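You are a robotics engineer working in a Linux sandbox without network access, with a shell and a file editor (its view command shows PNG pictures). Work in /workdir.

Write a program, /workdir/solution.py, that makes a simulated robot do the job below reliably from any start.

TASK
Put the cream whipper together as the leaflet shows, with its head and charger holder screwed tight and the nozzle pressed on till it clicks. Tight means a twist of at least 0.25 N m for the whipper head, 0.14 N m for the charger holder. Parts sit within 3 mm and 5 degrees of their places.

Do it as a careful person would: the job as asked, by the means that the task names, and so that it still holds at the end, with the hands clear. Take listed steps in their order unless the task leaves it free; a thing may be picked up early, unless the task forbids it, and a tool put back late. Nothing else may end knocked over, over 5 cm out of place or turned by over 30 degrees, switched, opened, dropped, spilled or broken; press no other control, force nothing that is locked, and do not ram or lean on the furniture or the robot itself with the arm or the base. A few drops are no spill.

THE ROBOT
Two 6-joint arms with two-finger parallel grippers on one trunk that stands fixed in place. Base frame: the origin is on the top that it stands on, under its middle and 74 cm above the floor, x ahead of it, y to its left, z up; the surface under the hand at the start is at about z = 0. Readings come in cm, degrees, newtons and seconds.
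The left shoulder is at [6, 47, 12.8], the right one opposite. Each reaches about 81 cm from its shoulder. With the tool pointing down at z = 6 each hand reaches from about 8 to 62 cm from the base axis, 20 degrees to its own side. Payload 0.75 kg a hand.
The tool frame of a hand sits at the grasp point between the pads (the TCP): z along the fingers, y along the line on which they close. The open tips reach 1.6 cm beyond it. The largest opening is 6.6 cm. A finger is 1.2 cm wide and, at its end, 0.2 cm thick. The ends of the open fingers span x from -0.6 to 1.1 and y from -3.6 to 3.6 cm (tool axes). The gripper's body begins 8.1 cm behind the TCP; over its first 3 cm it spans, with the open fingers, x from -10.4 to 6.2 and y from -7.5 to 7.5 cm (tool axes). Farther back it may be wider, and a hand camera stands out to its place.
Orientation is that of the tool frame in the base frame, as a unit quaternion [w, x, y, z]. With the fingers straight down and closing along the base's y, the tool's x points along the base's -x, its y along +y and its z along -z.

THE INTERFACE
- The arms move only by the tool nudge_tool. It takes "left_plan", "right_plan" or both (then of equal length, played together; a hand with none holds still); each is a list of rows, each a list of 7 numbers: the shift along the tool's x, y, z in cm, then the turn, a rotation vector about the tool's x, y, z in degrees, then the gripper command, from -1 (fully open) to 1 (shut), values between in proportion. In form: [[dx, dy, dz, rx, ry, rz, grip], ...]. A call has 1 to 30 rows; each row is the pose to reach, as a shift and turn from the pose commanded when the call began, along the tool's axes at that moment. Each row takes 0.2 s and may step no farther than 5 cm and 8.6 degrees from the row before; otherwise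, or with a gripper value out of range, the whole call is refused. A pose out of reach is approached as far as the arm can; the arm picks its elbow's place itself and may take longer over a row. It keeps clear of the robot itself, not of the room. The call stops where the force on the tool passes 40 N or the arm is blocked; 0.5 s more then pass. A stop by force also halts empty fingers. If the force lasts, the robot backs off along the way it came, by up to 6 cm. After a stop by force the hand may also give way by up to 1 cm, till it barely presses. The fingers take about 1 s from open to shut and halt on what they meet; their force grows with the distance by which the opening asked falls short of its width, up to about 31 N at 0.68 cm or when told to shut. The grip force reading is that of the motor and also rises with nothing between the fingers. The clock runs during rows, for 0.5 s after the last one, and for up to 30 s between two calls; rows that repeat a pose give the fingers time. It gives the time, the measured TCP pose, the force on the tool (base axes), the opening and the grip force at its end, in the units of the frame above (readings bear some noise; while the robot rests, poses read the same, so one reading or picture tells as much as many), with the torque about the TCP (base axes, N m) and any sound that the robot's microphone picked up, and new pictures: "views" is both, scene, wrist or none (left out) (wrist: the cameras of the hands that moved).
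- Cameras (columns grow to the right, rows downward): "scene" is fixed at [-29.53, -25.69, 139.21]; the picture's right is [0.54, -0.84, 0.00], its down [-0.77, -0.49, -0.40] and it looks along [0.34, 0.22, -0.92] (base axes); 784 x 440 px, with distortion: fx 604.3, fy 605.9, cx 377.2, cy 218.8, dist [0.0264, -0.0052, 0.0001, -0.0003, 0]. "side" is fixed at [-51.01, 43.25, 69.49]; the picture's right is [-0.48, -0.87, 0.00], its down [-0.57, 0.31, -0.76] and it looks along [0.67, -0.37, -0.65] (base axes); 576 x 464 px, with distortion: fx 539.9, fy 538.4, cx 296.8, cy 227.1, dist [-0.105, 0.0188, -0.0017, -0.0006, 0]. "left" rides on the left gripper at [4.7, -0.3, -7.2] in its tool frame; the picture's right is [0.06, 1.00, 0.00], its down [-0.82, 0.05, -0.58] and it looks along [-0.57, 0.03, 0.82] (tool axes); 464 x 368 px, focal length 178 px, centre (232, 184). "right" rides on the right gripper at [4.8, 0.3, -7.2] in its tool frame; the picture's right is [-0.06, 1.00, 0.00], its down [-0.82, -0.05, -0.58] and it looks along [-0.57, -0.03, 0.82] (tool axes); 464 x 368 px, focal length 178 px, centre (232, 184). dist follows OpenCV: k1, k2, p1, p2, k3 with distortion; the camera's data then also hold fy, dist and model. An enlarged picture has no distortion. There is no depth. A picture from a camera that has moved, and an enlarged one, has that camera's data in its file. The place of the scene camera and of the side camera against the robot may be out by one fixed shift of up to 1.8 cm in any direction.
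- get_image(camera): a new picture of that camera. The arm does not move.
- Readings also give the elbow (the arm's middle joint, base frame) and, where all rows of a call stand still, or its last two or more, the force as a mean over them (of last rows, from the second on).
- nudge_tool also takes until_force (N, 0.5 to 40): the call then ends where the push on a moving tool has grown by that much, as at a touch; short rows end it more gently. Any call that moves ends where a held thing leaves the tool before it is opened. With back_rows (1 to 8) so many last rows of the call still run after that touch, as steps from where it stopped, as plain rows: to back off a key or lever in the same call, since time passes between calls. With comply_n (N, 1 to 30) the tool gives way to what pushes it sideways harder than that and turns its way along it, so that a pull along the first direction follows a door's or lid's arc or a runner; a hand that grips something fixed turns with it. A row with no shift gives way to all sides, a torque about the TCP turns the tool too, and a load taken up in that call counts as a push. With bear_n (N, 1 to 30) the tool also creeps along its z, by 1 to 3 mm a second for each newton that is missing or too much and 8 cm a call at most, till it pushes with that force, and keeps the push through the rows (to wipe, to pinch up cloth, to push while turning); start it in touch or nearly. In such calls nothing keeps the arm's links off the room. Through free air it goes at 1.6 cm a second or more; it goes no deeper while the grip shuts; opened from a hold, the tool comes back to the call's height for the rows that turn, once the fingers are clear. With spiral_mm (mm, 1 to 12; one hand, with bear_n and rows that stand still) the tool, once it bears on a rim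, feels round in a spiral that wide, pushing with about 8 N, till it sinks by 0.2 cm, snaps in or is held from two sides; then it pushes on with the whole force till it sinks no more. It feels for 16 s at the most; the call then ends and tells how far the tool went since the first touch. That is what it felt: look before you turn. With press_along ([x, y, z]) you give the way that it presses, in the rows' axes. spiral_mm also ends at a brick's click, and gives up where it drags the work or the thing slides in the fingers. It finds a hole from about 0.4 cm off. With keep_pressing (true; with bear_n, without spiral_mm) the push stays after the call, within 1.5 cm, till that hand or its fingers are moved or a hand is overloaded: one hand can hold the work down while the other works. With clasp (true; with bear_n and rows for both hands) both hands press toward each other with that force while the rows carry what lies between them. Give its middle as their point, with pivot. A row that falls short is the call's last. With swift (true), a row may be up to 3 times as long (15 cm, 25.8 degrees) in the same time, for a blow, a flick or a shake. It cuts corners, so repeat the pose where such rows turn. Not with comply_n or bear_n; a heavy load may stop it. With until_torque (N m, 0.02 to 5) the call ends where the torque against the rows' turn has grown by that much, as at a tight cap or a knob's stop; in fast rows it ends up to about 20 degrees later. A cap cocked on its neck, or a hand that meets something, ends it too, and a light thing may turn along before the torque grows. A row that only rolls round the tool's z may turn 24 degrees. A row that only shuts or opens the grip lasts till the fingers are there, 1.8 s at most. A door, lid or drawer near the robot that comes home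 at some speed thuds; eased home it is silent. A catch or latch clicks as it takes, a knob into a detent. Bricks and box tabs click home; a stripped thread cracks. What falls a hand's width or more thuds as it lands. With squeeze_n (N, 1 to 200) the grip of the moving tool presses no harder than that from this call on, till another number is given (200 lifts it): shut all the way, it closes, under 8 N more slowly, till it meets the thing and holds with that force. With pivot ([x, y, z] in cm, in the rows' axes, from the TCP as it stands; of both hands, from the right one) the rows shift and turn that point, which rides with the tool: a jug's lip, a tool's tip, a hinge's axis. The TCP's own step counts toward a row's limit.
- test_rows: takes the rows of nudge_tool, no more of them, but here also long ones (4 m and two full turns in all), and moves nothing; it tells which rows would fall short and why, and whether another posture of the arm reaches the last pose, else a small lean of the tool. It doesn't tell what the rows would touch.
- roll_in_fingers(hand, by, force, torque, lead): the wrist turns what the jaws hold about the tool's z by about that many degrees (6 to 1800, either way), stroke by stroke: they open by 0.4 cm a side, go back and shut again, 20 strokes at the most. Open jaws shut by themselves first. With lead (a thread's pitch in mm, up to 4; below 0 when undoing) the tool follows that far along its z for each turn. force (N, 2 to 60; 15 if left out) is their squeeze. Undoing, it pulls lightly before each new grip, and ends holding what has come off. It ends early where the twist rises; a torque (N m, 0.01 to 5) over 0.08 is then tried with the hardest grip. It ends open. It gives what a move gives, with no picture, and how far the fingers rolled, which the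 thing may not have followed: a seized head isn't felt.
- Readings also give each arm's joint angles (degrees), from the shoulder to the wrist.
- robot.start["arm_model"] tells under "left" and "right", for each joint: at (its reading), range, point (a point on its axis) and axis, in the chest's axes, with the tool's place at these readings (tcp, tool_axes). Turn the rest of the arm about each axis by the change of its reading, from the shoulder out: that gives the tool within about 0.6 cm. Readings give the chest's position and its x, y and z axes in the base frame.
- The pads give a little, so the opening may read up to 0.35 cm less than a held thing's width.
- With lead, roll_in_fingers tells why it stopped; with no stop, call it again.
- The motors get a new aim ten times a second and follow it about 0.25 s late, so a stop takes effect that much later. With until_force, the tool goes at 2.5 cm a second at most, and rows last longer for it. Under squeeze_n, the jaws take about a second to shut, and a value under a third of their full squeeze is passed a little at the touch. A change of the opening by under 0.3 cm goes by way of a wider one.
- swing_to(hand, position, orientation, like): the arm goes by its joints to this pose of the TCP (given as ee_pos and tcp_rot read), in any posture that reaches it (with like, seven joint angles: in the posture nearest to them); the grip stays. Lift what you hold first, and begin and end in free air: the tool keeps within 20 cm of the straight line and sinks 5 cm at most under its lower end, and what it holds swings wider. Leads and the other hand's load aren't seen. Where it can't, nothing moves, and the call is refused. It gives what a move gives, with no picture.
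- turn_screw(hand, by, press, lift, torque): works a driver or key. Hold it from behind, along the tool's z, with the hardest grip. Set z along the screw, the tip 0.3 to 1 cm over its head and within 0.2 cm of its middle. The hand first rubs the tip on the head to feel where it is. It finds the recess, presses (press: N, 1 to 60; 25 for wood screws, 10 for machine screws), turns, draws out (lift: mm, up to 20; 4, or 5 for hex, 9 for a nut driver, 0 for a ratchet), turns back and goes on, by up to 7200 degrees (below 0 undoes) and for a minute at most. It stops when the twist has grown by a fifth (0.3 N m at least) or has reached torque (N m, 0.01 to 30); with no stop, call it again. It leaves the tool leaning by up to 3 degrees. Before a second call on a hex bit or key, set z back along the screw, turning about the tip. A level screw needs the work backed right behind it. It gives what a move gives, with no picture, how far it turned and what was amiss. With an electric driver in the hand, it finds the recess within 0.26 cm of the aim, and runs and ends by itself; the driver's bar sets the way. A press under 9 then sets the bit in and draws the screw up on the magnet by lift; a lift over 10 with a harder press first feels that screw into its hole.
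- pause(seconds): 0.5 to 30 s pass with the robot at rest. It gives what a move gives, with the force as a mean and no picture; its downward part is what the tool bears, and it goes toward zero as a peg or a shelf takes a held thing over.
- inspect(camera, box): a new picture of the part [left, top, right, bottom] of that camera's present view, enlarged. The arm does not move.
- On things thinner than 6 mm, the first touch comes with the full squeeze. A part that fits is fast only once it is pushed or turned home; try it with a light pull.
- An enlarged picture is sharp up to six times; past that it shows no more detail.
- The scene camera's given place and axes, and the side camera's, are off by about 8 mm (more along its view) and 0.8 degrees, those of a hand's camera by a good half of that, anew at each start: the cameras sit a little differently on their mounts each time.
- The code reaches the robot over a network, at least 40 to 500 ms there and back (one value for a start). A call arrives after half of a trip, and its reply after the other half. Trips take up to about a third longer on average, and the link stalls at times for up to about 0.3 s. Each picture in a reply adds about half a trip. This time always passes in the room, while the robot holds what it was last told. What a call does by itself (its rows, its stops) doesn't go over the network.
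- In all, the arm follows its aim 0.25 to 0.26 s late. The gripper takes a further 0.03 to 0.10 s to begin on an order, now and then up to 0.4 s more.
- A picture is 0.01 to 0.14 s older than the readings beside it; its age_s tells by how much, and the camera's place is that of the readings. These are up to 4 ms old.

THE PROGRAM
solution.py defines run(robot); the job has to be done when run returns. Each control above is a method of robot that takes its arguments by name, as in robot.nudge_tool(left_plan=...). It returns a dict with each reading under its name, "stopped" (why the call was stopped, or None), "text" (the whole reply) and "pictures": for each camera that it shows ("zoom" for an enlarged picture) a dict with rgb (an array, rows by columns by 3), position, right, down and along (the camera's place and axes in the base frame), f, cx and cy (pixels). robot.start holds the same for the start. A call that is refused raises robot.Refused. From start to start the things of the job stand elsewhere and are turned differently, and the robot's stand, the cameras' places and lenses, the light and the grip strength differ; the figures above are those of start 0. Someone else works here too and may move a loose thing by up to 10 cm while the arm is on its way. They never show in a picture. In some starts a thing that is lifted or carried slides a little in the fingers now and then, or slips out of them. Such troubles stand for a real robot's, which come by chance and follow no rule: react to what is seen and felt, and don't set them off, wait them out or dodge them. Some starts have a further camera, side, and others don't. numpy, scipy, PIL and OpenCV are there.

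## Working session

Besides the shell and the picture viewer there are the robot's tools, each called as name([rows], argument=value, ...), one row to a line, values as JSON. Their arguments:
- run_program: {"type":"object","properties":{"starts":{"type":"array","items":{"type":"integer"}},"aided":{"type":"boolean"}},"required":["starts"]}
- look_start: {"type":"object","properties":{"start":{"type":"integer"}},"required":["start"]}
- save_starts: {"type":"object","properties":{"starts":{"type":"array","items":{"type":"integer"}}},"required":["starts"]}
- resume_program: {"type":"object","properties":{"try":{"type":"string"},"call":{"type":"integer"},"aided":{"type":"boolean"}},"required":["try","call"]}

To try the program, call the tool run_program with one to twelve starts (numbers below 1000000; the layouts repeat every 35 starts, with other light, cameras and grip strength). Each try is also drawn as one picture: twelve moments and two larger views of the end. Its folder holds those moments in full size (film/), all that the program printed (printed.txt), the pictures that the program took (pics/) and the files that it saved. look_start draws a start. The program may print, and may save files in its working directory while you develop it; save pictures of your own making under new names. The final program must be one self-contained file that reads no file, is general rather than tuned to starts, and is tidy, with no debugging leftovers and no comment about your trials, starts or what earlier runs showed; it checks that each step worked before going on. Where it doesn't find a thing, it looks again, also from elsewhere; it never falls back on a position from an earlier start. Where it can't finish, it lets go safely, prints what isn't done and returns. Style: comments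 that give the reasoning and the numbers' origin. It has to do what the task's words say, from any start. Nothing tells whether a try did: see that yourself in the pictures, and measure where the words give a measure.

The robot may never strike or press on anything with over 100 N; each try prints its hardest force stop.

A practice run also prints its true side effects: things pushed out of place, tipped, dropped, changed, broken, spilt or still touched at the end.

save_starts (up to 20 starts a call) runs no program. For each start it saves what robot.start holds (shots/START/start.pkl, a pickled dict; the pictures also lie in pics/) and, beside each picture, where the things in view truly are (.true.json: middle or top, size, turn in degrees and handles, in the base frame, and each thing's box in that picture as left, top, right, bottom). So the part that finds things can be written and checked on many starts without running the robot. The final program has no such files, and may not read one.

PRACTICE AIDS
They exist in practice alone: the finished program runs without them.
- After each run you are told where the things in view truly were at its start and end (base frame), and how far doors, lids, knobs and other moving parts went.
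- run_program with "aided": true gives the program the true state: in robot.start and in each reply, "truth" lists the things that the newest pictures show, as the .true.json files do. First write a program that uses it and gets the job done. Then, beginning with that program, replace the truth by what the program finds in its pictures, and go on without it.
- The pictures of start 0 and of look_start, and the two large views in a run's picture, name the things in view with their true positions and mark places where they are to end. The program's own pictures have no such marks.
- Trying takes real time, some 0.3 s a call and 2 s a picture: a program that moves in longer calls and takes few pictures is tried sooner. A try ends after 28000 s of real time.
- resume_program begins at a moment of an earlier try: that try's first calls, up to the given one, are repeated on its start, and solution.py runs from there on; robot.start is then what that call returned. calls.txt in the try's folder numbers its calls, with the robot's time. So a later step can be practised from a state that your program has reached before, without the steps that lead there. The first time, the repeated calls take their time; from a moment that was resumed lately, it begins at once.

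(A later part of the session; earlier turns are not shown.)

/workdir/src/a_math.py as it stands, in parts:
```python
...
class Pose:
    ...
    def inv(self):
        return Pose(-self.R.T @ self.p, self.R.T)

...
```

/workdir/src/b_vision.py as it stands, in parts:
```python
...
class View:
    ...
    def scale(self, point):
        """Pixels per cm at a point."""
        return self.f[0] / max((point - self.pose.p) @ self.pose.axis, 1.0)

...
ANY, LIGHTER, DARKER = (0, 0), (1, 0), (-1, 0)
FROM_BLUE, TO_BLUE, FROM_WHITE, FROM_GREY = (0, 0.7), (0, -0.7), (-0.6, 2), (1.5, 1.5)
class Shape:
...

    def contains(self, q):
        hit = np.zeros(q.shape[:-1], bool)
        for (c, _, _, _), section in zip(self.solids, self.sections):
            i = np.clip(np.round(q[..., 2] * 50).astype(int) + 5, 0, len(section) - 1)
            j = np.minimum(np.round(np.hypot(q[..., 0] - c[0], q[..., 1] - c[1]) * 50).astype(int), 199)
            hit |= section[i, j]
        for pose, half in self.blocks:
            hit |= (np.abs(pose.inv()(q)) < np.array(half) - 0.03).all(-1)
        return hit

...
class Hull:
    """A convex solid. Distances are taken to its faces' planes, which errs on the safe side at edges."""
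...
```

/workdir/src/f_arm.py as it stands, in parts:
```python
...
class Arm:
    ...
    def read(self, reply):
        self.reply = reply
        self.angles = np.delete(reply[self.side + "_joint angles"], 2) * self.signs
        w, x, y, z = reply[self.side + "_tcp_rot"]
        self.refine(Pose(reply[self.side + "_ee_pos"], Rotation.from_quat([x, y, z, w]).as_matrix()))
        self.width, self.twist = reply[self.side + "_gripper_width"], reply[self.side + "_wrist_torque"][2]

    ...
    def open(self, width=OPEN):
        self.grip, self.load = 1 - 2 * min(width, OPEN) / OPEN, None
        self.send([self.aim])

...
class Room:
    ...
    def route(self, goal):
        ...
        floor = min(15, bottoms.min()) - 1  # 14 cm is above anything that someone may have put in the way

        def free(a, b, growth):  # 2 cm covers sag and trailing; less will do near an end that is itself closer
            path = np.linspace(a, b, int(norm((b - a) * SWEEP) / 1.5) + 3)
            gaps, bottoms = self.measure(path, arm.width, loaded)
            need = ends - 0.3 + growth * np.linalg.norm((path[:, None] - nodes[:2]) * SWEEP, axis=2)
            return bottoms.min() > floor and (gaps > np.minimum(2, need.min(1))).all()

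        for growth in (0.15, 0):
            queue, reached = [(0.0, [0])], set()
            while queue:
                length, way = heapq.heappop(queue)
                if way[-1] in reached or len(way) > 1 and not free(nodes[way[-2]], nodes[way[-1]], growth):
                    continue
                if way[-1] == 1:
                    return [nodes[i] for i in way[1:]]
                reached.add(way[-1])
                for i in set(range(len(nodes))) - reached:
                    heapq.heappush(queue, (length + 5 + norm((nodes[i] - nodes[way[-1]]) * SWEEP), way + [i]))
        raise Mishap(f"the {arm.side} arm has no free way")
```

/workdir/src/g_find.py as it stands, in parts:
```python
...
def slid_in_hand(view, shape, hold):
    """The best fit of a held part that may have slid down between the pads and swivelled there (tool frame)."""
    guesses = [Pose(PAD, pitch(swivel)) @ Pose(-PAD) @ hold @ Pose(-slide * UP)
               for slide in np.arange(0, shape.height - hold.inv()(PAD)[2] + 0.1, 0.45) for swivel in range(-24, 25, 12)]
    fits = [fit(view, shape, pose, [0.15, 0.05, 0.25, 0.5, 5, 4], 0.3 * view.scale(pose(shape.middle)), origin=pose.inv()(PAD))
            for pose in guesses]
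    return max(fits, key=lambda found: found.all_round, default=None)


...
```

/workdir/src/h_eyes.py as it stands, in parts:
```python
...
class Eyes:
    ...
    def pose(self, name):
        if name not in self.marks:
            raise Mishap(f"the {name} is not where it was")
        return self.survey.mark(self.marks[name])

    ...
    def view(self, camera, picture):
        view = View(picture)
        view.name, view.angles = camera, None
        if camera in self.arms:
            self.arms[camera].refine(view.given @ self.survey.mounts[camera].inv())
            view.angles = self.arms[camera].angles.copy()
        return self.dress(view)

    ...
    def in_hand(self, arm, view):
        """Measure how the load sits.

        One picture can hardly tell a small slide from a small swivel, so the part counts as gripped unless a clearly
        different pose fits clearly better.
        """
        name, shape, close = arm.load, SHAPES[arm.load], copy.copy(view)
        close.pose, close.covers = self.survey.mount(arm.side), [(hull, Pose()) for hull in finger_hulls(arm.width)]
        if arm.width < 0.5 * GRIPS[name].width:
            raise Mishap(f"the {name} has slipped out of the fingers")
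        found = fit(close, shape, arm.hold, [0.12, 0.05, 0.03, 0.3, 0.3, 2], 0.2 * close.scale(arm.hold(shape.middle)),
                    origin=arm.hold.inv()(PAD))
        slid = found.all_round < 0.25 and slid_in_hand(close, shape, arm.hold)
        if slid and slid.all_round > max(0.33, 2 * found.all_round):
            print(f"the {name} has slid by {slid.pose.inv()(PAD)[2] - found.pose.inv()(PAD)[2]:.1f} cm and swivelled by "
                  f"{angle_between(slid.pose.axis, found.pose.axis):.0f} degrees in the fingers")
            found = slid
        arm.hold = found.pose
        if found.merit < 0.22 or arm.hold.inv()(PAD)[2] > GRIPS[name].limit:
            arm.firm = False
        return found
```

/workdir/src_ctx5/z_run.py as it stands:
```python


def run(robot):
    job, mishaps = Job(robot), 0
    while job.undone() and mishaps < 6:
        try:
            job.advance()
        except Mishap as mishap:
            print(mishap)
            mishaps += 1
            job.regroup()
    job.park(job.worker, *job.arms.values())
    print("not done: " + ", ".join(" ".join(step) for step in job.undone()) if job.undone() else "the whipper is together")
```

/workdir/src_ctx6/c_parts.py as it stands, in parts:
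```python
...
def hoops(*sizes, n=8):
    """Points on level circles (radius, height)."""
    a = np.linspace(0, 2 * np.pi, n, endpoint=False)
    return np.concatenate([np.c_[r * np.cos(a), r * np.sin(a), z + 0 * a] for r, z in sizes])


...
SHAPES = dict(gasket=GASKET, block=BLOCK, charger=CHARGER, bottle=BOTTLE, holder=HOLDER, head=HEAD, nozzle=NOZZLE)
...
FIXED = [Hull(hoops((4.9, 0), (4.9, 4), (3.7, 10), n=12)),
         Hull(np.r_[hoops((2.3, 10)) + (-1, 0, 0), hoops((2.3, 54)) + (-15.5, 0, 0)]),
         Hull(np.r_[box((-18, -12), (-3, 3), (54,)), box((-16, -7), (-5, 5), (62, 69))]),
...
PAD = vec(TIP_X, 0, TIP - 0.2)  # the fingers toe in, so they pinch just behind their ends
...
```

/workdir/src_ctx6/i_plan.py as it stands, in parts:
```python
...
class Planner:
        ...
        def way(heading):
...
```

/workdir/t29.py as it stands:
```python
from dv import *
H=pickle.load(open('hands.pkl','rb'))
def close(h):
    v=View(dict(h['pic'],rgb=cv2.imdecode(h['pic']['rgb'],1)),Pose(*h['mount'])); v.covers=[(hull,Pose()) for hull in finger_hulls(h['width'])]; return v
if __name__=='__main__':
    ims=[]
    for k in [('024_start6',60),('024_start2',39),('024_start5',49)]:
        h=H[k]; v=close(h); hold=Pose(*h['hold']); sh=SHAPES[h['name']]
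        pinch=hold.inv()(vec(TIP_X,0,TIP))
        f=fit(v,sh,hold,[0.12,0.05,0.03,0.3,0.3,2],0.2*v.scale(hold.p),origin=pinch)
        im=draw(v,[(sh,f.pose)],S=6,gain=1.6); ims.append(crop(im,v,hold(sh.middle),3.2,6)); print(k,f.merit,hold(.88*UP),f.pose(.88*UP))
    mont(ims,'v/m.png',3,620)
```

```bash
cd /workdir && cat src/j_job.py src/z_run.py
```

```text
# ---------------------------------------------------------------- the job

# Where the right hand looks from (x, y, heading); the left one mirrors them. The first three calibrate the arm.
LOOKOUTS = ((16, -29, 90), (9, -18, 30), (22, -15, 150), (-3, -22, 115), (14, -19, -40), (4, -18, -150), (22, -4, 60))


class Job:
    """The leaflet's steps. Each begins from what is known at the time, so after a mishap it can simply begin again."""

    def __init__(self, robot):
        survey = Survey()
        self.robot, self.arms = robot, {side: Arm(robot, side, survey) for side in SHOULDER}
        self.eyes = Eyes(robot, survey, self.arms)
        self.plan = Planner(self.arms, self.eyes)
        self.calibrated = False
        self.worker = self.site = None  # the arm that turns and presses, and where the bottle stood when it was chosen
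        self.helper = self.way_out = None  # the arm that holds the bottle just now, and the poses by which it came
        self.turned = {name: 0.0 for name in THREADS}
        self.idle = {name: [0.05] * 3 for name in THREADS}  # torque readings while a part ran freely: friction
        self.fast = set()  # the parts that are tight or clicked home

    def undone(self):
        steps = [("gasket", "in"), ("head", "on"), ("head", "tight"), ("charger", "in"), ("holder", "on"),
                 ("holder", "tight"), ("nozzle", "home")]
        return [(name, state) for name, state in steps
                if name not in (self.fast if state in ("tight", "home") else self.eyes.built)]

    def advance(self):
        """Do the next step, or what is needed before it."""
        name, state = self.undone()[0]
        lost, carrier = self.eyes.lost(), next((arm for arm in self.arms.values() if arm.load), None)
        if not self.calibrated:
            self.take_stock()
        elif carrier and not (carrier.load == name and carrier.firm):
            self.stow(carrier)
        elif name in lost or self.eyes.top in lost:
            self.seek(name, self.eyes.top)
        elif self.site is None or norm(self.eyes.pose("bottle").p - self.site) > 2:
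            self.choose_site()
        elif state == "tight":
            self.screw(name)
        else:
            self.bring(name)

    # ------------------------------------------------------------ getting about

    def route(self, arm, goal):
        if np.abs(arm.angles - goal).max() > 1.5:
            arm.swing(self.plan.room(arm, self.eyes.things()).route(goal))

    def travel(self, arm, pose, like=PARK):
        """Round everything to a pose, with the wrist bent as in like."""
        goal = arm.solve([pose], like)
        if goal is None or not bent(goal[0], like):
            raise Mishap(f"a pose is out of the {arm.side} arm's reach")
        if home(arm.angles) is not like:
            self.park(arm)
            arm.flip()
        self.route(arm, goal[0])

    def park(self, *arms):
        for arm in arms:
            if arm is self.helper:
                self.release()
            self.route(arm, home(arm.angles))

    def look_from(self, arm, x, y, heading):
        mirror = -1 if arm.side == "left" else 1
        room = self.plan.room(arm, self.eyes.things())
        for z in (24, 31):
            pose = Pose((x, mirror * y, z), hand(mirror * heading))
            if room.gap(arm.solve([pose], PARK), OPEN) > 3.5:  # so far may an arm be off before it is calibrated
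                self.travel(arm, pose)
                self.eyes.look(arm)
                return

    def take_stock(self):
        self.park(*self.arms.values())
        self.eyes.scan()
        for arm in self.arms.values():
            for lookout in LOOKOUTS[:3]:
                self.look_from(arm, *lookout)
            self.park(arm)
        self.calibrated = True
        if self.eyes.lost():
            self.seek(*self.eyes.lost())

    def seek(self, *names):
        """Look for things with the fixed cameras, then with the hands from all round."""
        def missing():
            return [name for name in self.eyes.lost() if name in names]

        self.park(*self.arms.values())
        self.eyes.scan()
        for arm in self.arms.values():
            for lookout in LOOKOUTS[::-1]:
                if missing():
                    self.look_from(arm, *lookout)
            self.park(arm)
        if missing():
            raise Mishap(f"the {missing()[0]} is nowhere to be seen")

    def choose_site(self):
        self.park(*self.arms.values())
        self.worker, spot = self.plan.site(self.eyes.things())
        if spot is not None:
            way = self.plan.fetch("bottle", self.eyes.things(), self.arms.values(), spot=spot)
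            self.pick("bottle", way)
            self.put(way.arm, spot)
        self.site = self.eyes.pose("bottle").p
        print(f"the {self.worker.side} arm builds the whipper at {self.site[:2].round()}")

    # ------------------------------------------------------------ taking and setting down

    def close_on(self, arm, name):
        arm.shut()
        if abs(arm.width - GRIPS[name].width) > 0.25:
            raise Mishap(f"the fingers closed to {arm.width:.1f} cm, which is not the {name}")

    def pick(self, name, way):
        arm, eyes, grip = way.arm, self.eyes, GRIPS[name]
        planned, slant = eyes.pose(name), -way.tool.axis[2]
        near = (SHAPES[name].height - grip.height + 1.4) / slant  # the tips just clear of its top

        def tool(back=0.0):
            return backed(grasp(name, eyes.pose(name), way.tool.R), back)

        self.park(*[other for other in self.arms.values() if other not in (arm, self.helper)])
        self.travel(arm, tool(way.hover))
        arm.open(opening_for(name))
        for back in (way.hover, near):
            arm.go(tool(back), within=0.6 if back > near else 0.15)
            eyes.sight(arm, name)
            room = self.plan.room(arm, without(eyes.things(), name))
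            if (norm(eyes.pose(name).p - planned.p) > 1.5 or room.gap(arm.solve(line(arm.tool, tool())), arm.width) < 0.2
                    or name == "head" and abs(wrap(eyes.pose(name).yaw - planned.yaw)) > 10):
                raise Mishap(f"the {name} has to be taken another way")
        arm.go(tool(near), within=0.12)
        arm.go(tool(), step=1.0, within=0.1)
        self.close_on(arm, name)
        hold = arm.tool.inv() @ eyes.pose(name)
        arm.load, arm.firm = name, True
        arm.hold = hold.moved((0, -hold(grip.height * UP)[1], 0))  # the pads have centred it
        del eyes.marks[name]
        arm.go(arm.tool.moved(2 * UP), step=0.7)
        self.check_hold(arm)
        arm.go(arm.tool.moved((way.hover * slant - 2) * UP))

    def check_hold(self, arm):
        self.eyes.look(arm)
        if not arm.firm:
            raise Mishap(f"the {arm.load} does not sit firmly in the fingers")

    def let_go(self, arm, name):
        arm.open(opening_for(name))
        arm.back_off()

    def taken(self, spot, name):
        solids = self.eyes.solids(self.eyes.things())
        return any(solid.distance(pose.inv()(spot + 0.5 * UP)) < SHAPES[name].radius + 0.5 for solid, pose in solids)

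    def put(self, arm, spot):
        """Carry the load to a spot of the table and stand it there."""
        cost, heading = self.plan.setting(arm, arm.load, arm.hold, self.eyes.things(), spot=spot)
        if cost == np.inf:
            raise Mishap(f"the {arm.load} can't be put down there")
        self.travel(arm, carrying(arm.hold, heading, spot + 10 * UP))
        self.eyes.look(arm)
        if self.taken(spot, arm.load):
            raise Mishap(f"the spot for the {arm.load} is taken")
        self.set_down(arm, heading, spot)

    def set_down(self, arm, heading, spot):
        name, eyes = arm.load, self.eyes
        arm.go(carrying(arm.hold, heading, spot + 1.2 * UP), step=1.5)
        for _ in range(3):  # the joints' friction may leave it hanging a little above the table
            arm.go(carrying(arm.hold, heading, spot - 0.15 * UP), step=0.3)
            if (arm.tool @ arm.hold).p[2] < 0.08:
                break
        eyes.expect(name, Pose((arm.tool @ arm.hold).p * (1, 1, 0), spin((arm.tool @ arm.hold).yaw)), 0.2)
        self.let_go(arm, name)
        eyes.sight(arm, name)

    def stow(self, arm):
        """Stand the load on the table: straight below if it is still low, else on the nearest free spot."""
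        foot, things = (arm.tool @ arm.hold).p, self.eyes.things()
        if foot[2] < 4 and not self.taken(foot * (1, 1, 0), arm.load):
            return self.set_down(arm, bearing(arm.tool.R[:, 1]) - 90, foot * (1, 1, 0))
        for spot in sorted(self.plan.free_spots(things, 6), key=lambda spot: norm(spot - foot))[:40:2]:
            if self.plan.setting(arm, arm.load, arm.hold, things, spot=spot)[0] < 2:
                return self.put(arm, spot)
        raise Mishap(f"there is no spot for the {arm.load}")

    def bring(self, name):
        """Fetch a part and set it on the whipper; one that only the far arm can take is handed over by the table."""
        arm = next((arm for arm in self.arms.values() if arm.load == name), None)
        if not arm:
            things, worker, other = self.eyes.things(), self.worker, self.plan.other(self.worker)
            way = self.plan.fetch(name, things, [worker] if name == "nozzle" else [worker, other])
            if self.helper:
                meanwhile = self.plan.fetch(name, things, [worker], beside=other.angles)
                if meanwhile and (not way or meanwhile.cost < way.cost + 1):
                    way = meanwhile
                else:
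                    self.park(worker, other)
            if not way:
                return self.hand_over(name)
            self.pick(name, way)
            arm = way.arm
        if name == "nozzle":
            self.steady()
        self.mount(arm, name)

    def hand_over(self, name):
        way, spot = self.plan.handover(name, self.eyes.things(), self.worker)
        self.pick(name, way)
        self.put(way.arm, spot)

    def mount(self, arm, name):
        eyes, seat = self.eyes, SEATS[name]
        cost, heading = self.plan.setting(arm, name, arm.hold, eyes.things())
        if cost == np.inf:
            raise Mishap(f"the {name} can't be set on from here")

        def tool(z, aside=0.0):
            return carrying(arm.hold, heading, seat_point(name, eyes.things(), z), aside)

        self.travel(arm, tool(seat.over + 3, seat.aside))
        self.check_hold(arm)
        arm.go(tool(seat.over + 1.2, seat.aside), within=0.3)
        eyes.sight(arm, "gasket" if name == "head" else seat.on)
        if name == "head":
            eyes.expect("bottle", Pose(eyes.pose("gasket").p * (1, 1, 0)), 0.05)
        arm.go(tool(seat.over + 0.7), within=0.07)
        if seat.over > seat.entry + 1:
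            arm.go(tool(seat.entry + 0.7), step=0.8, touching=True)
        arm.go(tool(seat.rest + (0.1 if name == "gasket" else -0.1)), step=0.3, touching=True)
        short = (arm.tool @ arm.hold).p[2] - seat_point(name, eyes.things(), seat.rest)[2]
        self.last_short = short
        if short > (0.8 if name == "gasket" else 0.4):  # the tips that hold the gasket meet the rim before it does
            raise Mishap(f"the {name} stopped {short:.1f} cm above its seat")
        if name == "nozzle":
            self.press(arm)
        z = eyes.built[seat.on] + seat.rest - 0.5 * (name == "nozzle")
        eyes.add(name, Pose((*seat_point(name, eyes.things(), 0)[:2], z), spin((arm.tool @ arm.hold).yaw)))
        self.let_go(arm, name)
        try:
            eyes.sight(arm, name)
        except Mishap:
            eyes.remove(name)
            self.fast.discard(name)
            raise

    def press(self, arm):
        """Push the nozzle down, a little harder each time, till it is heard to click."""
        there = arm.solve([arm.tool.moved(-0.1 * UP)])
        for force in range(8, 33, 4):
            arm.follow(there, push=-force * UP, rest=1)
            if "snap" in arm.reply["text"] or "click" in arm.reply["text"]:
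                self.fast.add("nozzle")
                break
        arm.follow(arm.solve([arm.tool]), touching=True)
        if "nozzle" not in self.fast:
            raise Mishap("the nozzle did not click")

    # ------------------------------------------------------------ holding the bottle and screwing

    def steady(self):
        """The other arm takes the bottle from the side, as it would otherwise spin or tip."""
        if self.helper:
            return
        arm, eyes = self.plan.other(self.worker), self.eyes
        self.park(self.worker)
        cost, heading = self.plan.steadying(arm, eyes.things())
        if cost == np.inf:
            self.site = None
            raise Mishap("the bottle can't be held where it stands")
        arm.open()
        self.travel(arm, stance(eyes.pose("bottle"), heading)[0], READY)
        for i in (1, 2):
            arm.go(stance(eyes.pose("bottle"), heading)[i], within=0.3)
            eyes.sight_flank(arm)
        poses = stance(eyes.pose("bottle"), heading)
        arm.go(backed(poses[3], 4.5), within=0.1)
        self.helper, self.way_out = arm, poses[2::-1]
        arm.go(poses[3], step=0.7)
        arm.shut()
        eyes.loosen()
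        if abs(arm.width - 6) > 0.3:
            raise Mishap("the fingers did not close on the bottle")

    def release(self):
        arm, self.helper = self.helper, None
        arm.open()
        for pose in self.way_out:
            arm.go(pose, step=1.2)
        self.eyes.loosen()

    def screw(self, name):
        """Turn a part down its thread stroke by stroke, until the wrist feels the twist asked for."""
        arm, eyes, thread = self.worker, self.eyes, THREADS[name]
        self.steady()
        clear = SHAPES[name].height - GRIPS[name].height + 1.3
        outward = bearing(eyes.pose(name).p - SHOULDER[arm.side])

        def tool(lift):  # as far back as the wrist can roll, with the fingers beside the lever
            poses = [grasp(name, eyes.pose(name), hand(outward + back)) for back in range(160, -30, -5)]
            return next(pose for pose in poses if name != "head" or misses_lever(pose, eyes.pose(name))).moved(lift * UP)

        self.travel(arm, tool(clear + 2))
        arm.open(opening_for(name))
        above = True
        while name not in self.fast:
            if self.turned[name] > thread.travel + 400:
                raise Mishap(f"the {name} does not get tight")
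            if above:
                arm.go(tool(clear), within=0.3)
                eyes.sight(arm, name)
                arm.go(tool(clear), within=0.1)
            arm.go(tool(0), step=1.0, within=0.1)
            self.close_on(arm, name)
            before = arm.angles[5]
            if self.stroke(arm, name) >= thread.enough:
                self.fast.add(name)
            turned = arm.angles[5] - before
            self.turned[name] += turned
            seat = SEATS[name]
            z = eyes.built[seat.on] + seat.rest - thread.lead * min(self.turned[name], thread.travel) / 360
            eyes.add(name, Pose((*eyes.pose(name).p[:2], z), spin(eyes.pose(name).yaw - turned)))
            arm.open(opening_for(name))
            above = name == "head" or name in self.fast
            arm.go(arm.tool.moved(clear * above * UP), step=1.2)
            if name not in self.fast:  # the roll back is longer than half a turn, so it goes by the joints
                arm.swing(arm.solve([tool(clear * above)], PARK))
        eyes.sight(arm, name)

    def stroke(self, arm, name):
        """Roll as far as the wrist goes or until the part is tight; returns by how much the twist has grown (N m).

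        Past its seat the head gains 0.065 N m a degree and soon squirts out of the pads. So the roll goes by single
        steps, each with a reading: at its beginning, where the seat is due, and wherever the twist has begun to grow.
        """
        thread, start, roll, axis, width = THREADS[name], arm.tool, arm.angles[5], self.eyes.pose(name).p, arm.width

        def roll_through(degrees, **options):  # about the part's own axis, sinking with the thread
            poses = [Pose(axis - thread.lead * d / 360 * UP, spin(-d)) @ Pose(-axis) @ start for d in degrees]
            return arm.follow(arm.solve(poses), touching=True, **options)

        end, due = 160 - roll, thread.travel - 15 - self.turned[name]
        done, wary, grown = 0.0, 5.0, [0.0]
        while done < end + 10 * (grown[-1] > 0.07):
            if done >= wary and grown[-1] < 0.07 and not due <= done < due + 40:
                goal, step = (min(due, end), 7.5) if done < due else (end, 2.5)
                if roll_through([*np.arange(done + step, goal, step), goal], until_torque=0.13):
                    done = goal
                else:
                    done = arm.angles[5] - roll
                    wary = done + 12
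                continue
            done += np.clip((thread.aim - grown[-1]) / thread.slope, 1, 3)
            roll_through([done])
            twist = (arm.twist + arm.pause().twist) / 2
            grown.append(twist - np.median(self.idle[name]))
            if grown[-1] < 0.07:
                self.idle[name].append(twist)
            slipping = arm.width < width - 0.05 or max(grown[-2:]) < max(grown)
            if grown[-1] >= thread.aim or slipping and max(grown) > 0.6 * thread.aim:
                break
        arm.follow(arm.solve([arm.tool]), touching=True)
        self.last_stroke = (round(self.turned[name] + done), np.median(self.idle[name]).round(2), np.round(grown, 2), width, arm.width)
        return max(grown)

    # ------------------------------------------------------------ mishaps

    def regroup(self):
        """Free the hands from whatever they touch, keeping a part that is still held."""
        for arm in self.arms.values():
            if arm is self.helper:
                continue
            if arm.load and arm.pause().width < GRIPS[arm.load].width - 0.6:
                arm.load = None
            if not arm.load:
                arm.open(max(arm.width + 2, 4))
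                if arm.tool.p[2] < 24:
                    arm.back_off()
            elif arm.load in SEATS and SEATS[arm.load].on in self.eyes.marks:
                seat = SEATS[arm.load]
                below = seat_point(arm.load, self.eyes.things(), seat.over + 2) - (arm.tool @ arm.hold).p
                if norm(below[:2]) < 2 and below[2] > 0:
                    arm.go(arm.tool.moved(below[2] * UP), step=1.0)


def attempt(action):
    """Whether an action went through."""
    try:
        action()
        return True
    except Mishap as mishap:
        print(mishap)
        return False


def run(robot):
    job, mishaps = Job(robot), 0
    while job.undone() and mishaps < 8:
        if not attempt(job.advance):
            mishaps += 1
            attempt(job.regroup) or attempt(job.regroup)
    for arm in sorted(job.arms.values(), key=lambda arm: arm is job.helper):
        attempt(lambda: job.park(arm))
    print("not done: " + ", ".join(" ".join(step) for step in job.undone()) if job.undone() else "the whipper is together")
```

```bash
cd /workdir && cat exp/dev.py mk.sh dt.sh sights.py fin.py t26.py
```

```text
# ================= development wrapper (not part of the final program)
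import pickle, time, traceback, builtins
np.set_printoptions(precision=2, suppress=True, linewidth=170)
_N={'whipper bottle':'bottle','whipper gasket':'gasket','whipper head':'head','gas charger':'charger','charger holder':'holder','whipper nozzle':'nozzle','charger block':'block'}
_LOG=[]; _TXT=[]; _T={}; _ST={'t':0}
def dbg(*a): _TXT.append('%3d %4.0f '%(len(_LOG)-1,_ST['t'])+' '.join(str(x) for x in a))
def print(*a): dbg('PRINT',*a); builtins.print('%d:'%(len(_LOG)-1),*a)
def _tp(t):
    R=spin(t['yaw']); p=vec(*t['centre'][:2],t['foot_top_z'][0])
    return Pose(p-R@vec(0,.65,0) if 'head' in t['name'] else p,R)
def _pack(r):
    r=dict(r); r['pictures']={k:dict(p,rgb=cv2.imencode('.png',p['rgb'])[1]) for k,p in (r.get('pictures') or {}).items()}; return r
_W={}; _J=[]
def _watch(r):
    """log true slides in the hand and things that move by themselves"""
    if not _J or not hasattr(_J[0],'arms'): return
    for t in r.get('truth',[]):
        n=_N.get(t['name'],t['name']); c=vec(*t['centre']); key='w'
        for h,a in _J[0].arms.items():
            if a.load==n:
                b=copy.copy(a); b.read(r); c=b.tool.inv()(c); key=h
        o=_W.get(n)
        if o and o[0]==key and norm(c-o[1])>(.22 if key!='w' else 1.4 if n=='head' else .45) or o and key=='w' and abs(t['tilt']-o[2])>2:
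            dbg('  TRUE',n,'in '+key if key!='w' else 'at %s'%c,'moved',c-o[1],'tilt',t['tilt'])
        elif o and o[0]==key: continue
        _W[n]=(key,c,t['tilt'])
_ji=Job.__init__
def _ji2(self,*a): _J[:]=[self]; _ji(self,*a)
Job.__init__=_ji2
class _Spy:
    def __init__(s,robot): s._r=robot; s.start=robot.start; s.Refused=robot.Refused; s._note('start',{},robot.start)
    def _note(s,n,k,r):
        _LOG.append((n,k,_pack(r))); _ST['t']=r.get('time',_ST['t'])
        if r.get('pictures'): _T.clear(); _T.update({_N[t['name']]:t for t in r.get('truth',[]) if t['name'] in _N})
        x=[l for l in r['text'].split('\n') if l.startswith(('heard','stopped'))]
        if x: dbg('REPLY',x)
        if 'out of reach' in r['text']: dbg('REPLY out of reach')
        if 'time' in r: _watch(r)
    def __getattr__(s,n):
        def f(**k):
            r=getattr(s._r,n)(**k); s._note(n,k,r); return r
        return f
def _trace(cls,name,after=None):
    f=getattr(cls,name)
    def g(self,*a,**k):
        if not after: dbg('>>',name,*[getattr(x,'side',x if isinstance(x,(str,int,float,np.ndarray)) else '%s lean %.0f cost %.1f'%(x.arm.side,angle_between(x.tool.axis,-UP),x.cost) if isinstance(x,Fetch) else '') for x in a])
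        r=f(self,*a,**k)
        if after: after(self,r,*a)
        return r
    setattr(cls,name,g)
def _err(E,n):
    if n not in _T or n not in E.marks: return ''
    t=_tp(_T[n]); return '%s'%(E.pose(n).p-t.p)[:2]+('y%.0f'%wrap(E.pose(n).yaw-t.yaw) if n=='head' else '')+(' TILT%d'%_T[n]['tilt'] if _T[n]['tilt']>1 else '')
def _upd(E,seen,view): dbg('  view',view.name,' '.join('%s:%.2f%s'%(n[:3],f.merit,_err(E,n)) for n,f in seen.items()),'LOST %s'%E.lost() if E.lost() else '')
def _sig(E,f,arm,n): dbg('  sight',n,'%.2f'%f.merit,_err(E,n),'fit-mark',f.pose.p-E.pose(n).p,'tilt %.1f'%angle_between(f.pose.axis,UP),'true z',_T[n]['foot_top_z'] if n in _T else '')
def _inh(E,f,arm,view):
    n=arm.load; P=arm.tool@arm.hold; t=_T.get(n)
    dbg('  hand',n,'%.2f/%.2f'%(f.merit,f.all_round),'pinch',arm.hold(GRIPS[n].height*UP),'axis',arm.hold.axis,'w',arm.width,*(('err',P(SHAPES[n].middle+(vec(0,.65,0) if n=='head' else 0))-t['centre'],'tilt %.1f/%d'%(angle_between(P.axis,UP),t['tilt'])) if t else ()))
for _n in 'take_stock seek choose_site pick put stow hand_over mount press steady release screw stroke regroup'.split(): _trace(Job,_n)
_trace(Eyes,'sight_flank',lambda E,f,arm:_sig(E,f,arm,'bottle')); _trace(Eyes,'update',_upd); _trace(Eyes,'sight',_sig); _trace(Eyes,'in_hand',_inh)
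_trace(Job,'take_stock',lambda J,r:[dbg('  cal',h,J.eyes.survey[h,'joints'],J.eyes.survey[h,'foot'],J.eyes.survey[h]) for h in SHOULDER])
_trace(Job,'stroke',lambda J,r,*a:dbg('  stroke',*J.last_stroke)); _trace(Job,'mount',lambda J,r,*a:dbg('  short %.2f'%J.last_short))
_run=run
def run(robot):
    t=time.process_time()
    try: _run(_Spy(robot))
    except BaseException:
        print(traceback.format_exc()[-900:])
    finally:
        builtins.print('cpu %.0f calls %d time %.0f'%(time.process_time()-t,len(_LOG),_ST['t']))
        if not _ST.get('replay'): pickle.dump(_LOG,open('log.pkl','wb')); open('dev.txt','w').write('\n'.join(_TXT)+'\n')
#!/bin/bash
# ./mk.sh = final program; ./mk.sh exp/dev.py [more] = with development wrapper (log.pkl, dev.txt in the run's folder)
cd /workdir
cat src/[a-z]_*.py "$@" > solution.py && python3 -m py_compile solution.py
#!/bin/bash
# dt.sh run [from [to]] : condensed dev trace
awk -v a=${2:-0} -v b=${3:-99999} '$1+0>=a && $1+0<=b' runs/$1*/dev.txt | grep -v "   view\|  cal " | cut -c1-${W:-175}
"""collect all Eyes.update calls of aided runs -> sights/RUN.pkl : call -> dict(pic, camera pose, marks, built, truth, tool, width, load)"""
from rp import *
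os.makedirs('/workdir/sights',exist_ok=True)
for f in sys.argv[1:]:
    out={}; G=source(f); L=load(f); G['_ST']['replay']=1; G['print']=lambda *a:None
    E=G['Eyes']; up=E.update; pk=lambda p:(p.p.copy(),p.R.copy())
    def spy(self,view,*a,**k):
        i=len(G['_LOG'])-1; before={n:pk(p) for n,p in self.things().items()}
        r=up(self,view,*a,**k)
        if i and L[i][2]['pictures']:
            arms={h:dict(tool=pk(x.tool),width=x.width,load=x.load,hold=x.load and pk(x.hold),balls=x.balls(x.angles,x.width)) for h,x in self.arms.items()}
            out[i]=dict(pic=next(iter(L[i][2]['pictures'].values())),name=view.name,pose=pk(self.survey.camera(view.name,view.angles)),before=before,marks={n:pk(p) for n,p in self.things().items()},built=dict(self.built),true=dict(G['_T']),arms=arms,seen={n:x.merit for n,x in r.items()},leaflet=self.leaflet and pk(self.leaflet.pose))
        return r
    E.update=spy
    try: G['_run'](G['_Spy'](Robot(L,int(os.environ.get('UPTO',10**9)),None)))
    except BaseException as e: print(f,'end',repr(e)[:80])
    pickle.dump(out,open('/workdir/sights/%s.pkl'%os.path.basename(folder(f)),'wb')); print(f,len(out))
from rp import *
for f in sys.argv[1:]:
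    L=load(f); T={}
    for n,k,r in L:
        if r.get('pictures'):
            for t in r.get('truth',[]): T[t['name']]=t
    print(f,' | '.join('%s z%s t%d'%(n.split()[-1][:4],t['foot_top_z'][0],t['tilt']) for n,t in T.items() if n.split()[0] in('whipper','gas') or 'holder' in n))
from dv import *
from tr import truth
NAMES={'whipper bottle':'bottle','whipper gasket':'gasket','whipper head':'head','gas charger':'charger','charger holder':'holder','whipper nozzle':'nozzle','charger block':'block'}
class FR:
    def __init__(s,start): s.start=start
def setup(s):
    L=LOG(s); T={}
    for e in L:
        for t in e[1].get('truth',[]): T[t['name']]=t
    for n,t in truth(s).items(): T.setdefault(n,t)
    S=Survey(); r=FR(L[0][1]); arms={h:Arm(r,h,S) for h in SHOULDER}
    E=Eyes(r,S,arms)
    if 'leaflet' in T: E.leaflet.pose=tpose(T['leaflet'])
    for h in arms: S.x[S.index[h,'joints']]=0; S.x[S.index[h,'foot']]=0; arms[h].angles=PARK.copy()
    return Planner(arms,E),{NAMES[n]:tpose(t) for n,t in T.items() if n in NAMES}
if __name__=='__main__':
  for s in range(20):
    t=time.process_time(); P,T=setup(s); t1=time.process_time()
    out=[]
    for h,a in P.arms.items():
        c,hd=P.screwing(a,without(T,'gasket','head')); out.append('%s r%.0f %.1f'%(h[0],norm((T['bottle'].p-SHOULDER[h])[:2]),c))
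    for n in SEATS:
        o=n[:2]+':'
        for h,a in P.arms.items():
            w=[(w.cost,l) for l in LEANS for w in P.takings(a,n,T,l,PARK)[:1]]
            o+='%s%.1f/%d '%(h[0],*min(w)) if w else ''
        out.append(o)
    print(s,' | '.join(out),'%.1f %.1f'%(t1-t,time.process_time()-t1))
```

```bash
cd /workdir && cat t40.py; cat rp.py; cat dv.py | head -70; cat /tmp/s1.txt /tmp/s2.txt; ls sights
```

```text
from t29 import *
import copy
def anyc(s):
    s=copy.copy(s); s.solids=[(c,p,cue if cue is None else ANY,sp) for c,p,cue,sp in s.solids]; return s
keys=sorted(H); last=None
def groups(f):
    d=f.outline.normal[:,1]; return np.array([f.trust[g].mean() if g.any() else np.nan for g in (d<-.6,abs(d)<=.6,d>.6)])
for k in keys:
    h=H[k]; n=h['name']
    if not h['true'] or k[0]<'024': continue
    if last is None or last[0]!=(k[0],n): last=((k[0],n),Pose(*h['hold']),0)
    anchor=last[1]; idx=last[2]; last=(last[0],anchor,idx+1)
    if idx>3: continue
    v=close(h); T=Pose(*h['tool']); o=''; show=False
    for sh in SHAPES[n],anyc(SHAPES[n]):
        def err(p):
            P=T@p; e=T.R.T@(P(sh.middle+(vec(0,.65,0) if n=='head' else 0))-h['true']['centre']-h['off'])
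            return e[[0,2]].round(2)
        f=fit(v,sh,anchor,[0.12,0.005,0.03,0.03,0.3,2],0.2*v.scale(anchor(sh.middle)),origin=anchor.inv()(PAD))
        show|=f.all_round<0.33
        if not show: break
        G=[Pose(PAD,pitch(sw))@Pose(-PAD)@anchor@Pose(-sl*UP) for sl in np.arange(0,sh.height-anchor.inv()(PAD)[2]+.1,.45) for sw in range(-24,25,12)]
        g=max([fit(v,sh,p,[0.15,0.005,0.25,0.03,5,4],0.3*v.scale(p(sh.middle)),origin=p.inv()(PAD)) for p in G],key=lambda f:f.all_round)
        o+=' | %.2f %s %s > %.2f sl%5.2f sw%2.0f'%(f.all_round,groups(f).round(1),err(f.pose),g.all_round,g.pose.inv()(PAD)[2]-f.pose.inv()(PAD)[2],angle_between(f.pose.axis,g.pose.axis))
    if show: print(k[0][1:3],k[0][9:],k[1],n[:4],o)
"""Offline replay: rp.replay(folder, upto, own=False) runs the current sources (or the run's own solution.py) on the logged replies."""
import sys,glob,pickle,cv2,numpy as np,os
from mont import mont
class Stop(BaseException): pass
def unpack(r):
    r=dict(r); r['pictures']={k:dict(p,rgb=cv2.imdecode(p['rgb'],1)) for k,p in r['pictures'].items()}; return r
def folder(n): return n if os.path.isdir(str(n)) else sorted(glob.glob(f'/workdir/runs/{n}'+('*' if 'start' not in str(n) else '')))[0]
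def load(f): return pickle.load(open(folder(f)+'/log.pkl','rb'))
class Robot:
    class Refused(Exception): pass
    def __init__(s,L,upto,hook): s.L=L; s.i=0; s.hook=hook; s.miss=0; s.upto=upto; s.start=unpack(L[0][2])
    def __getattr__(s,n):
        def f(**k):
            if s.i>=min(s.upto,len(s.L)-1): raise Stop
            if n=='swing_to' and s.L[s.i+1][0]!=n: raise s.Refused('refused')
            if s.L[s.i+1][0]!=n:
                s.miss+=1
                if s.miss>25: print('DIVERGED at',s.i,n,s.L[s.i+1][0]); raise Stop
                if n in('nudge_tool','pause'): return unpack(next(s.L[j][2] for j in range(s.i,-1,-1) if 'time' in s.L[j][2]))
                while s.L[s.i+1][0]!=n: s.i+=1
            s.i+=1
            if s.hook: s.hook(s.i)
            return unpack(s.L[s.i][2])
        return f
def source(f=None):
    G={'__name__':'sol'}
    for p in [folder(f)+'/solution.py'] if f else sorted(glob.glob('/workdir/src/[a-z]_*.py'))+['/workdir/exp/dev.py']: exec(compile(open(p).read(),p,'exec'),G)
    return G
def replay(f,upto=10**9,own=True,hook=None):
    """returns (globals, job, log); stops before call upto+1"""
    G=source(f if own else None); L=load(f); G['_ST']['replay']=1
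    J=G['Job']; init=J.__init__; box=[]
    def i2(self,*a): box.append(self); init(self,*a)
    J.__init__=i2
    try: G['_run'](G['_Spy'](Robot(L,upto,hook and (lambda i:hook(G,box[0],L,i)))))
    except Stop: pass
    return G,box[0],L
def pic(L,i):
    r=unpack(L[i][2]); return next(iter(r['pictures'].values()))
def draw(G,view,items,S=2,gain=1.3,col=(0,255,0),im=None):
    if im is None: im=np.clip(cv2.resize(view.rgb[...,::-1],None,fx=S,fy=S,interpolation=cv2.INTER_CUBIC)*float(gain),0,255).astype('u1')
    for sh,po in items:
        o=G['Outline'](view,sh,po,[x for x in items if x[1] is not po],spacing=8/S)
        for u in (o.uv+.5)*S-.5: cv2.circle(im,tuple(np.int32(u*16)),12,col,-1,cv2.LINE_AA,4)
    return im
def sheet(f,calls,out='/workdir/v/m.png',cols=4,w=400):
    L=load(f); ims=[]
    for i in calls:
        if i<len(L) and L[i][2]['pictures']:
            im=np.clip(pic(L,i)['rgb'][...,::-1]*1.2,0,255).astype('u1').copy(); cv2.putText(im,str(i),(3,16),0,.6,(0,255,255),2); ims.append(im)
    mont(ims,out,cols,w)
if __name__=='__main__':
    a=sys.argv[2:]; calls=[]
    for x in a: calls+=list(range(int(x.split('-')[0]),int(x.split('-')[-1])+1))
    sheet(sys.argv[1],calls)
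import sys,glob,pickle,json,time,os
for _f in sorted(glob.glob('/workdir/src/[a-k]_*.py')): exec(compile(open(_f).read(),_f,'exec'))
from mont import mont
np.set_printoptions(precision=2, suppress=True, linewidth=170)
SH={'whipper bottle':BOTTLE,'whipper gasket':GASKET,'whipper head':HEAD,'gas charger':CHARGER,'charger holder':HOLDER,'whipper nozzle':NOZZLE}
def q2R(q): return Rotation.from_quat([q[1], q[2], q[3], q[0]]).as_matrix()
def tpose(t):
    p=vec(*t['centre'][:2],t['foot_top_z'][0]); R=spin(t['yaw'])
    if 'head' in t['name']: p=p-R@vec(0,0.65,0)
    return Pose(p,R)
def draw(view,items,S=2,gain=1.3,col=(0,255,0),im=None):
    if im is None: im=np.clip(cv2.resize(view.rgb[...,::-1],None,fx=S,fy=S,interpolation=cv2.INTER_CUBIC)*float(gain),0,255).astype('u1')
    for sh,po in items:
        o=Outline(view,sh,po,[x for x in items if x[1] is not po],spacing=8/S)
        for u in (o.uv+.5)*S-.5: cv2.circle(im,tuple(np.int32(u*16)),12,col,-1,cv2.LINE_AA,4)
    return im
def crop(im,view,P,half,S=2):
    u=(view.pixels(P)+.5)*S; h=int(half*view.scale(P)*S)
    return cv2.getRectSubPix(im,(2*h,2*h),tuple(map(float,u)))
def qfit(view,sh,po,sig,reach=30,others=()):
    sig=np.array(sig,float)
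    if reach:
        o=Outline(view,sh,po,others,clip=False); s,m=o.best_shift(reach)
        c=po(sh.middle); d=view.rays(view.pixels(c)+s); po=po.moved(view.pose.p+d*((c-view.pose.p)@view.pose.axis)-c)
    x=np.zeros(6)
    for r in (8,6,4,3,2,1.5,1.5):
        o=Outline(view,sh,po,others); e,w=o.offsets(r); J=o.sensitivity(po.p)
        w=w/(1+(e/(r/2))**2)
        dx=np.linalg.solve(J.T@(w[:,None]*J)/4+np.diag(sig**-2),J.T@(w*e)/4-x/sig**2); x+=dx; po=po.moved(dx[:3],dx[3:])
    return po,float((w*(abs(e)<1.2)).mean())
SH.update({'charger block':BLOCK,'leaflet':LEAFLET})
def LOG(s): return pickle.load(open(f'/workdir/runs/{"020" if s<10 else "021"}_start{s}/log.pkl','rb'))
def CAM(s,k):
    C=pickle.load(open('/workdir/cams.pkl','rb')); L=LOG(s)
    v=View(L[0][1]['pictures']['side'] if k=='side' else L[1][1]['pictures']['scene']); v.pose=Pose(*C[s,k]); return v,C[s]
026_start12.pkl
026_start2.pkl
026_start5.pkl
026_start6.pkl
```

```bash
cd /workdir && cp -r src src_ctx7 && python3 - <<'EOF'
import re
def sub(f,a,b,n=1):
    s=open(f).read(); assert s.count(a)>=1,(f,a); open(f,'w').write(s.replace(a,b) if n==0 else s.replace(a,b,n))
# 1 in-hand
sub('src/b_vision.py','''    def contains(self, q):''','''    def plain(self):
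        """The same shape for a background that may be anything."""
        shape = copy.copy(self)
        shape.solids = [(c, profile, cue if cue in (None, FROM_BLUE) else ANY, span) for c, profile, cue, span in self.solids]
        return shape

    def contains(self, q):''')
sub('src/g_find.py','[0.15, 0.05, 0.25, 0.5, 5, 4], 0.3 * view.scale(pose(shape.middle)), origin=pose.inv()(PAD))','[0.15, 0.005, 0.25, 0.03, 5, 4], 0.3 * view.scale(pose(shape.middle)), origin=pose.inv()(PAD))')
sub('src/h_eyes.py','''        One picture can hardly tell a small slide from a small swivel, so the part counts as gripped unless a clearly
        different pose fits clearly better.
        """
        name, shape, close = arm.load, SHAPES[arm.load], copy.copy(view)''','''        The pads keep it centred and square between them. One picture can hardly tell a small slide from a small
        swivel, so the part counts as sitting as it was gripped unless a clearly different pose fits clearly better.
        """
        name, shape, close = arm.load, SHAPES[arm.load].plain(), copy.copy(view)''')
sub('src/h_eyes.py','''[0.12, 0.05, 0.03, 0.3, 0.3, 2], 0.2 * close.scale(arm.hold(shape.middle)),
                    origin=arm.hold.inv()(PAD))
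        slid = found.all_round < 0.25 and slid_in_hand(close, shape, arm.hold)
        if slid and slid.all_round > max(0.33, 2 * found.all_round):''','''[0.12, 0.005, 0.03, 0.03, 0.3, 0.03 if shape.round else 2],
                    0.2 * close.scale(arm.hold(shape.middle)), origin=arm.hold.inv()(PAD))
        slid = found.all_round < 0.3 and slid_in_hand(close, shape, arm.hold)
        if slid and slid.all_round > max(0.33, 1.6 * found.all_round):''')
sub('src/g_find.py','[0.15, 0.005, 0.25, 0.03, 5, 4], 0.3 * view.scale(pose(shape.middle)), origin=pose.inv()(PAD))\n            for pose in guesses]','[0.15, 0.005, 0.25, 0.03, 5, 0.03 if shape.round else 4], 0.3 * view.scale(pose(shape.middle)),\n                origin=pose.inv()(PAD)) for pose in guesses]')
# 3 pole, route
sub('src/c_parts.py','Hull(np.r_[hoops((2.3, 10)) + (-1, 0, 0), hoops((2.3, 54)) + (-15.5, 0, 0)])','Hull(np.r_[hoops((3.3, 10)) + (-1, 0, 0), hoops((3.3, 54)) + (-15.5, 0, 0)])')
sub('src/f_arm.py','''        def free(a, b, growth):  # 2 cm covers sag and trailing; less will do near an end that is itself closer''','''        def free(a, b, margin, growth):  # less than the margin will do near an end that is itself closer''')
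sub('src/f_arm.py','(gaps > np.minimum(2, need.min(1))).all()','(gaps > np.minimum(margin, need.min(1))).all()')
sub('src/f_arm.py','        for growth in (0.15, 0):\n','        for wanted in ((2, 0.15), (2, 0), (1.2, 0), (0.6, 0)):  # 2 cm covers sag and trailing with room to spare\n')
sub('src/f_arm.py','nodes[way[-1]], growth):','nodes[way[-1]], *wanted):')
EOF
cat /tmp/s1.txt /tmp/s2.txt; ls sights
```

```text
026_start12.pkl
026_start2.pkl
026_start5.pkl
026_start6.pkl
027_start1.pkl
027_start10.pkl
```

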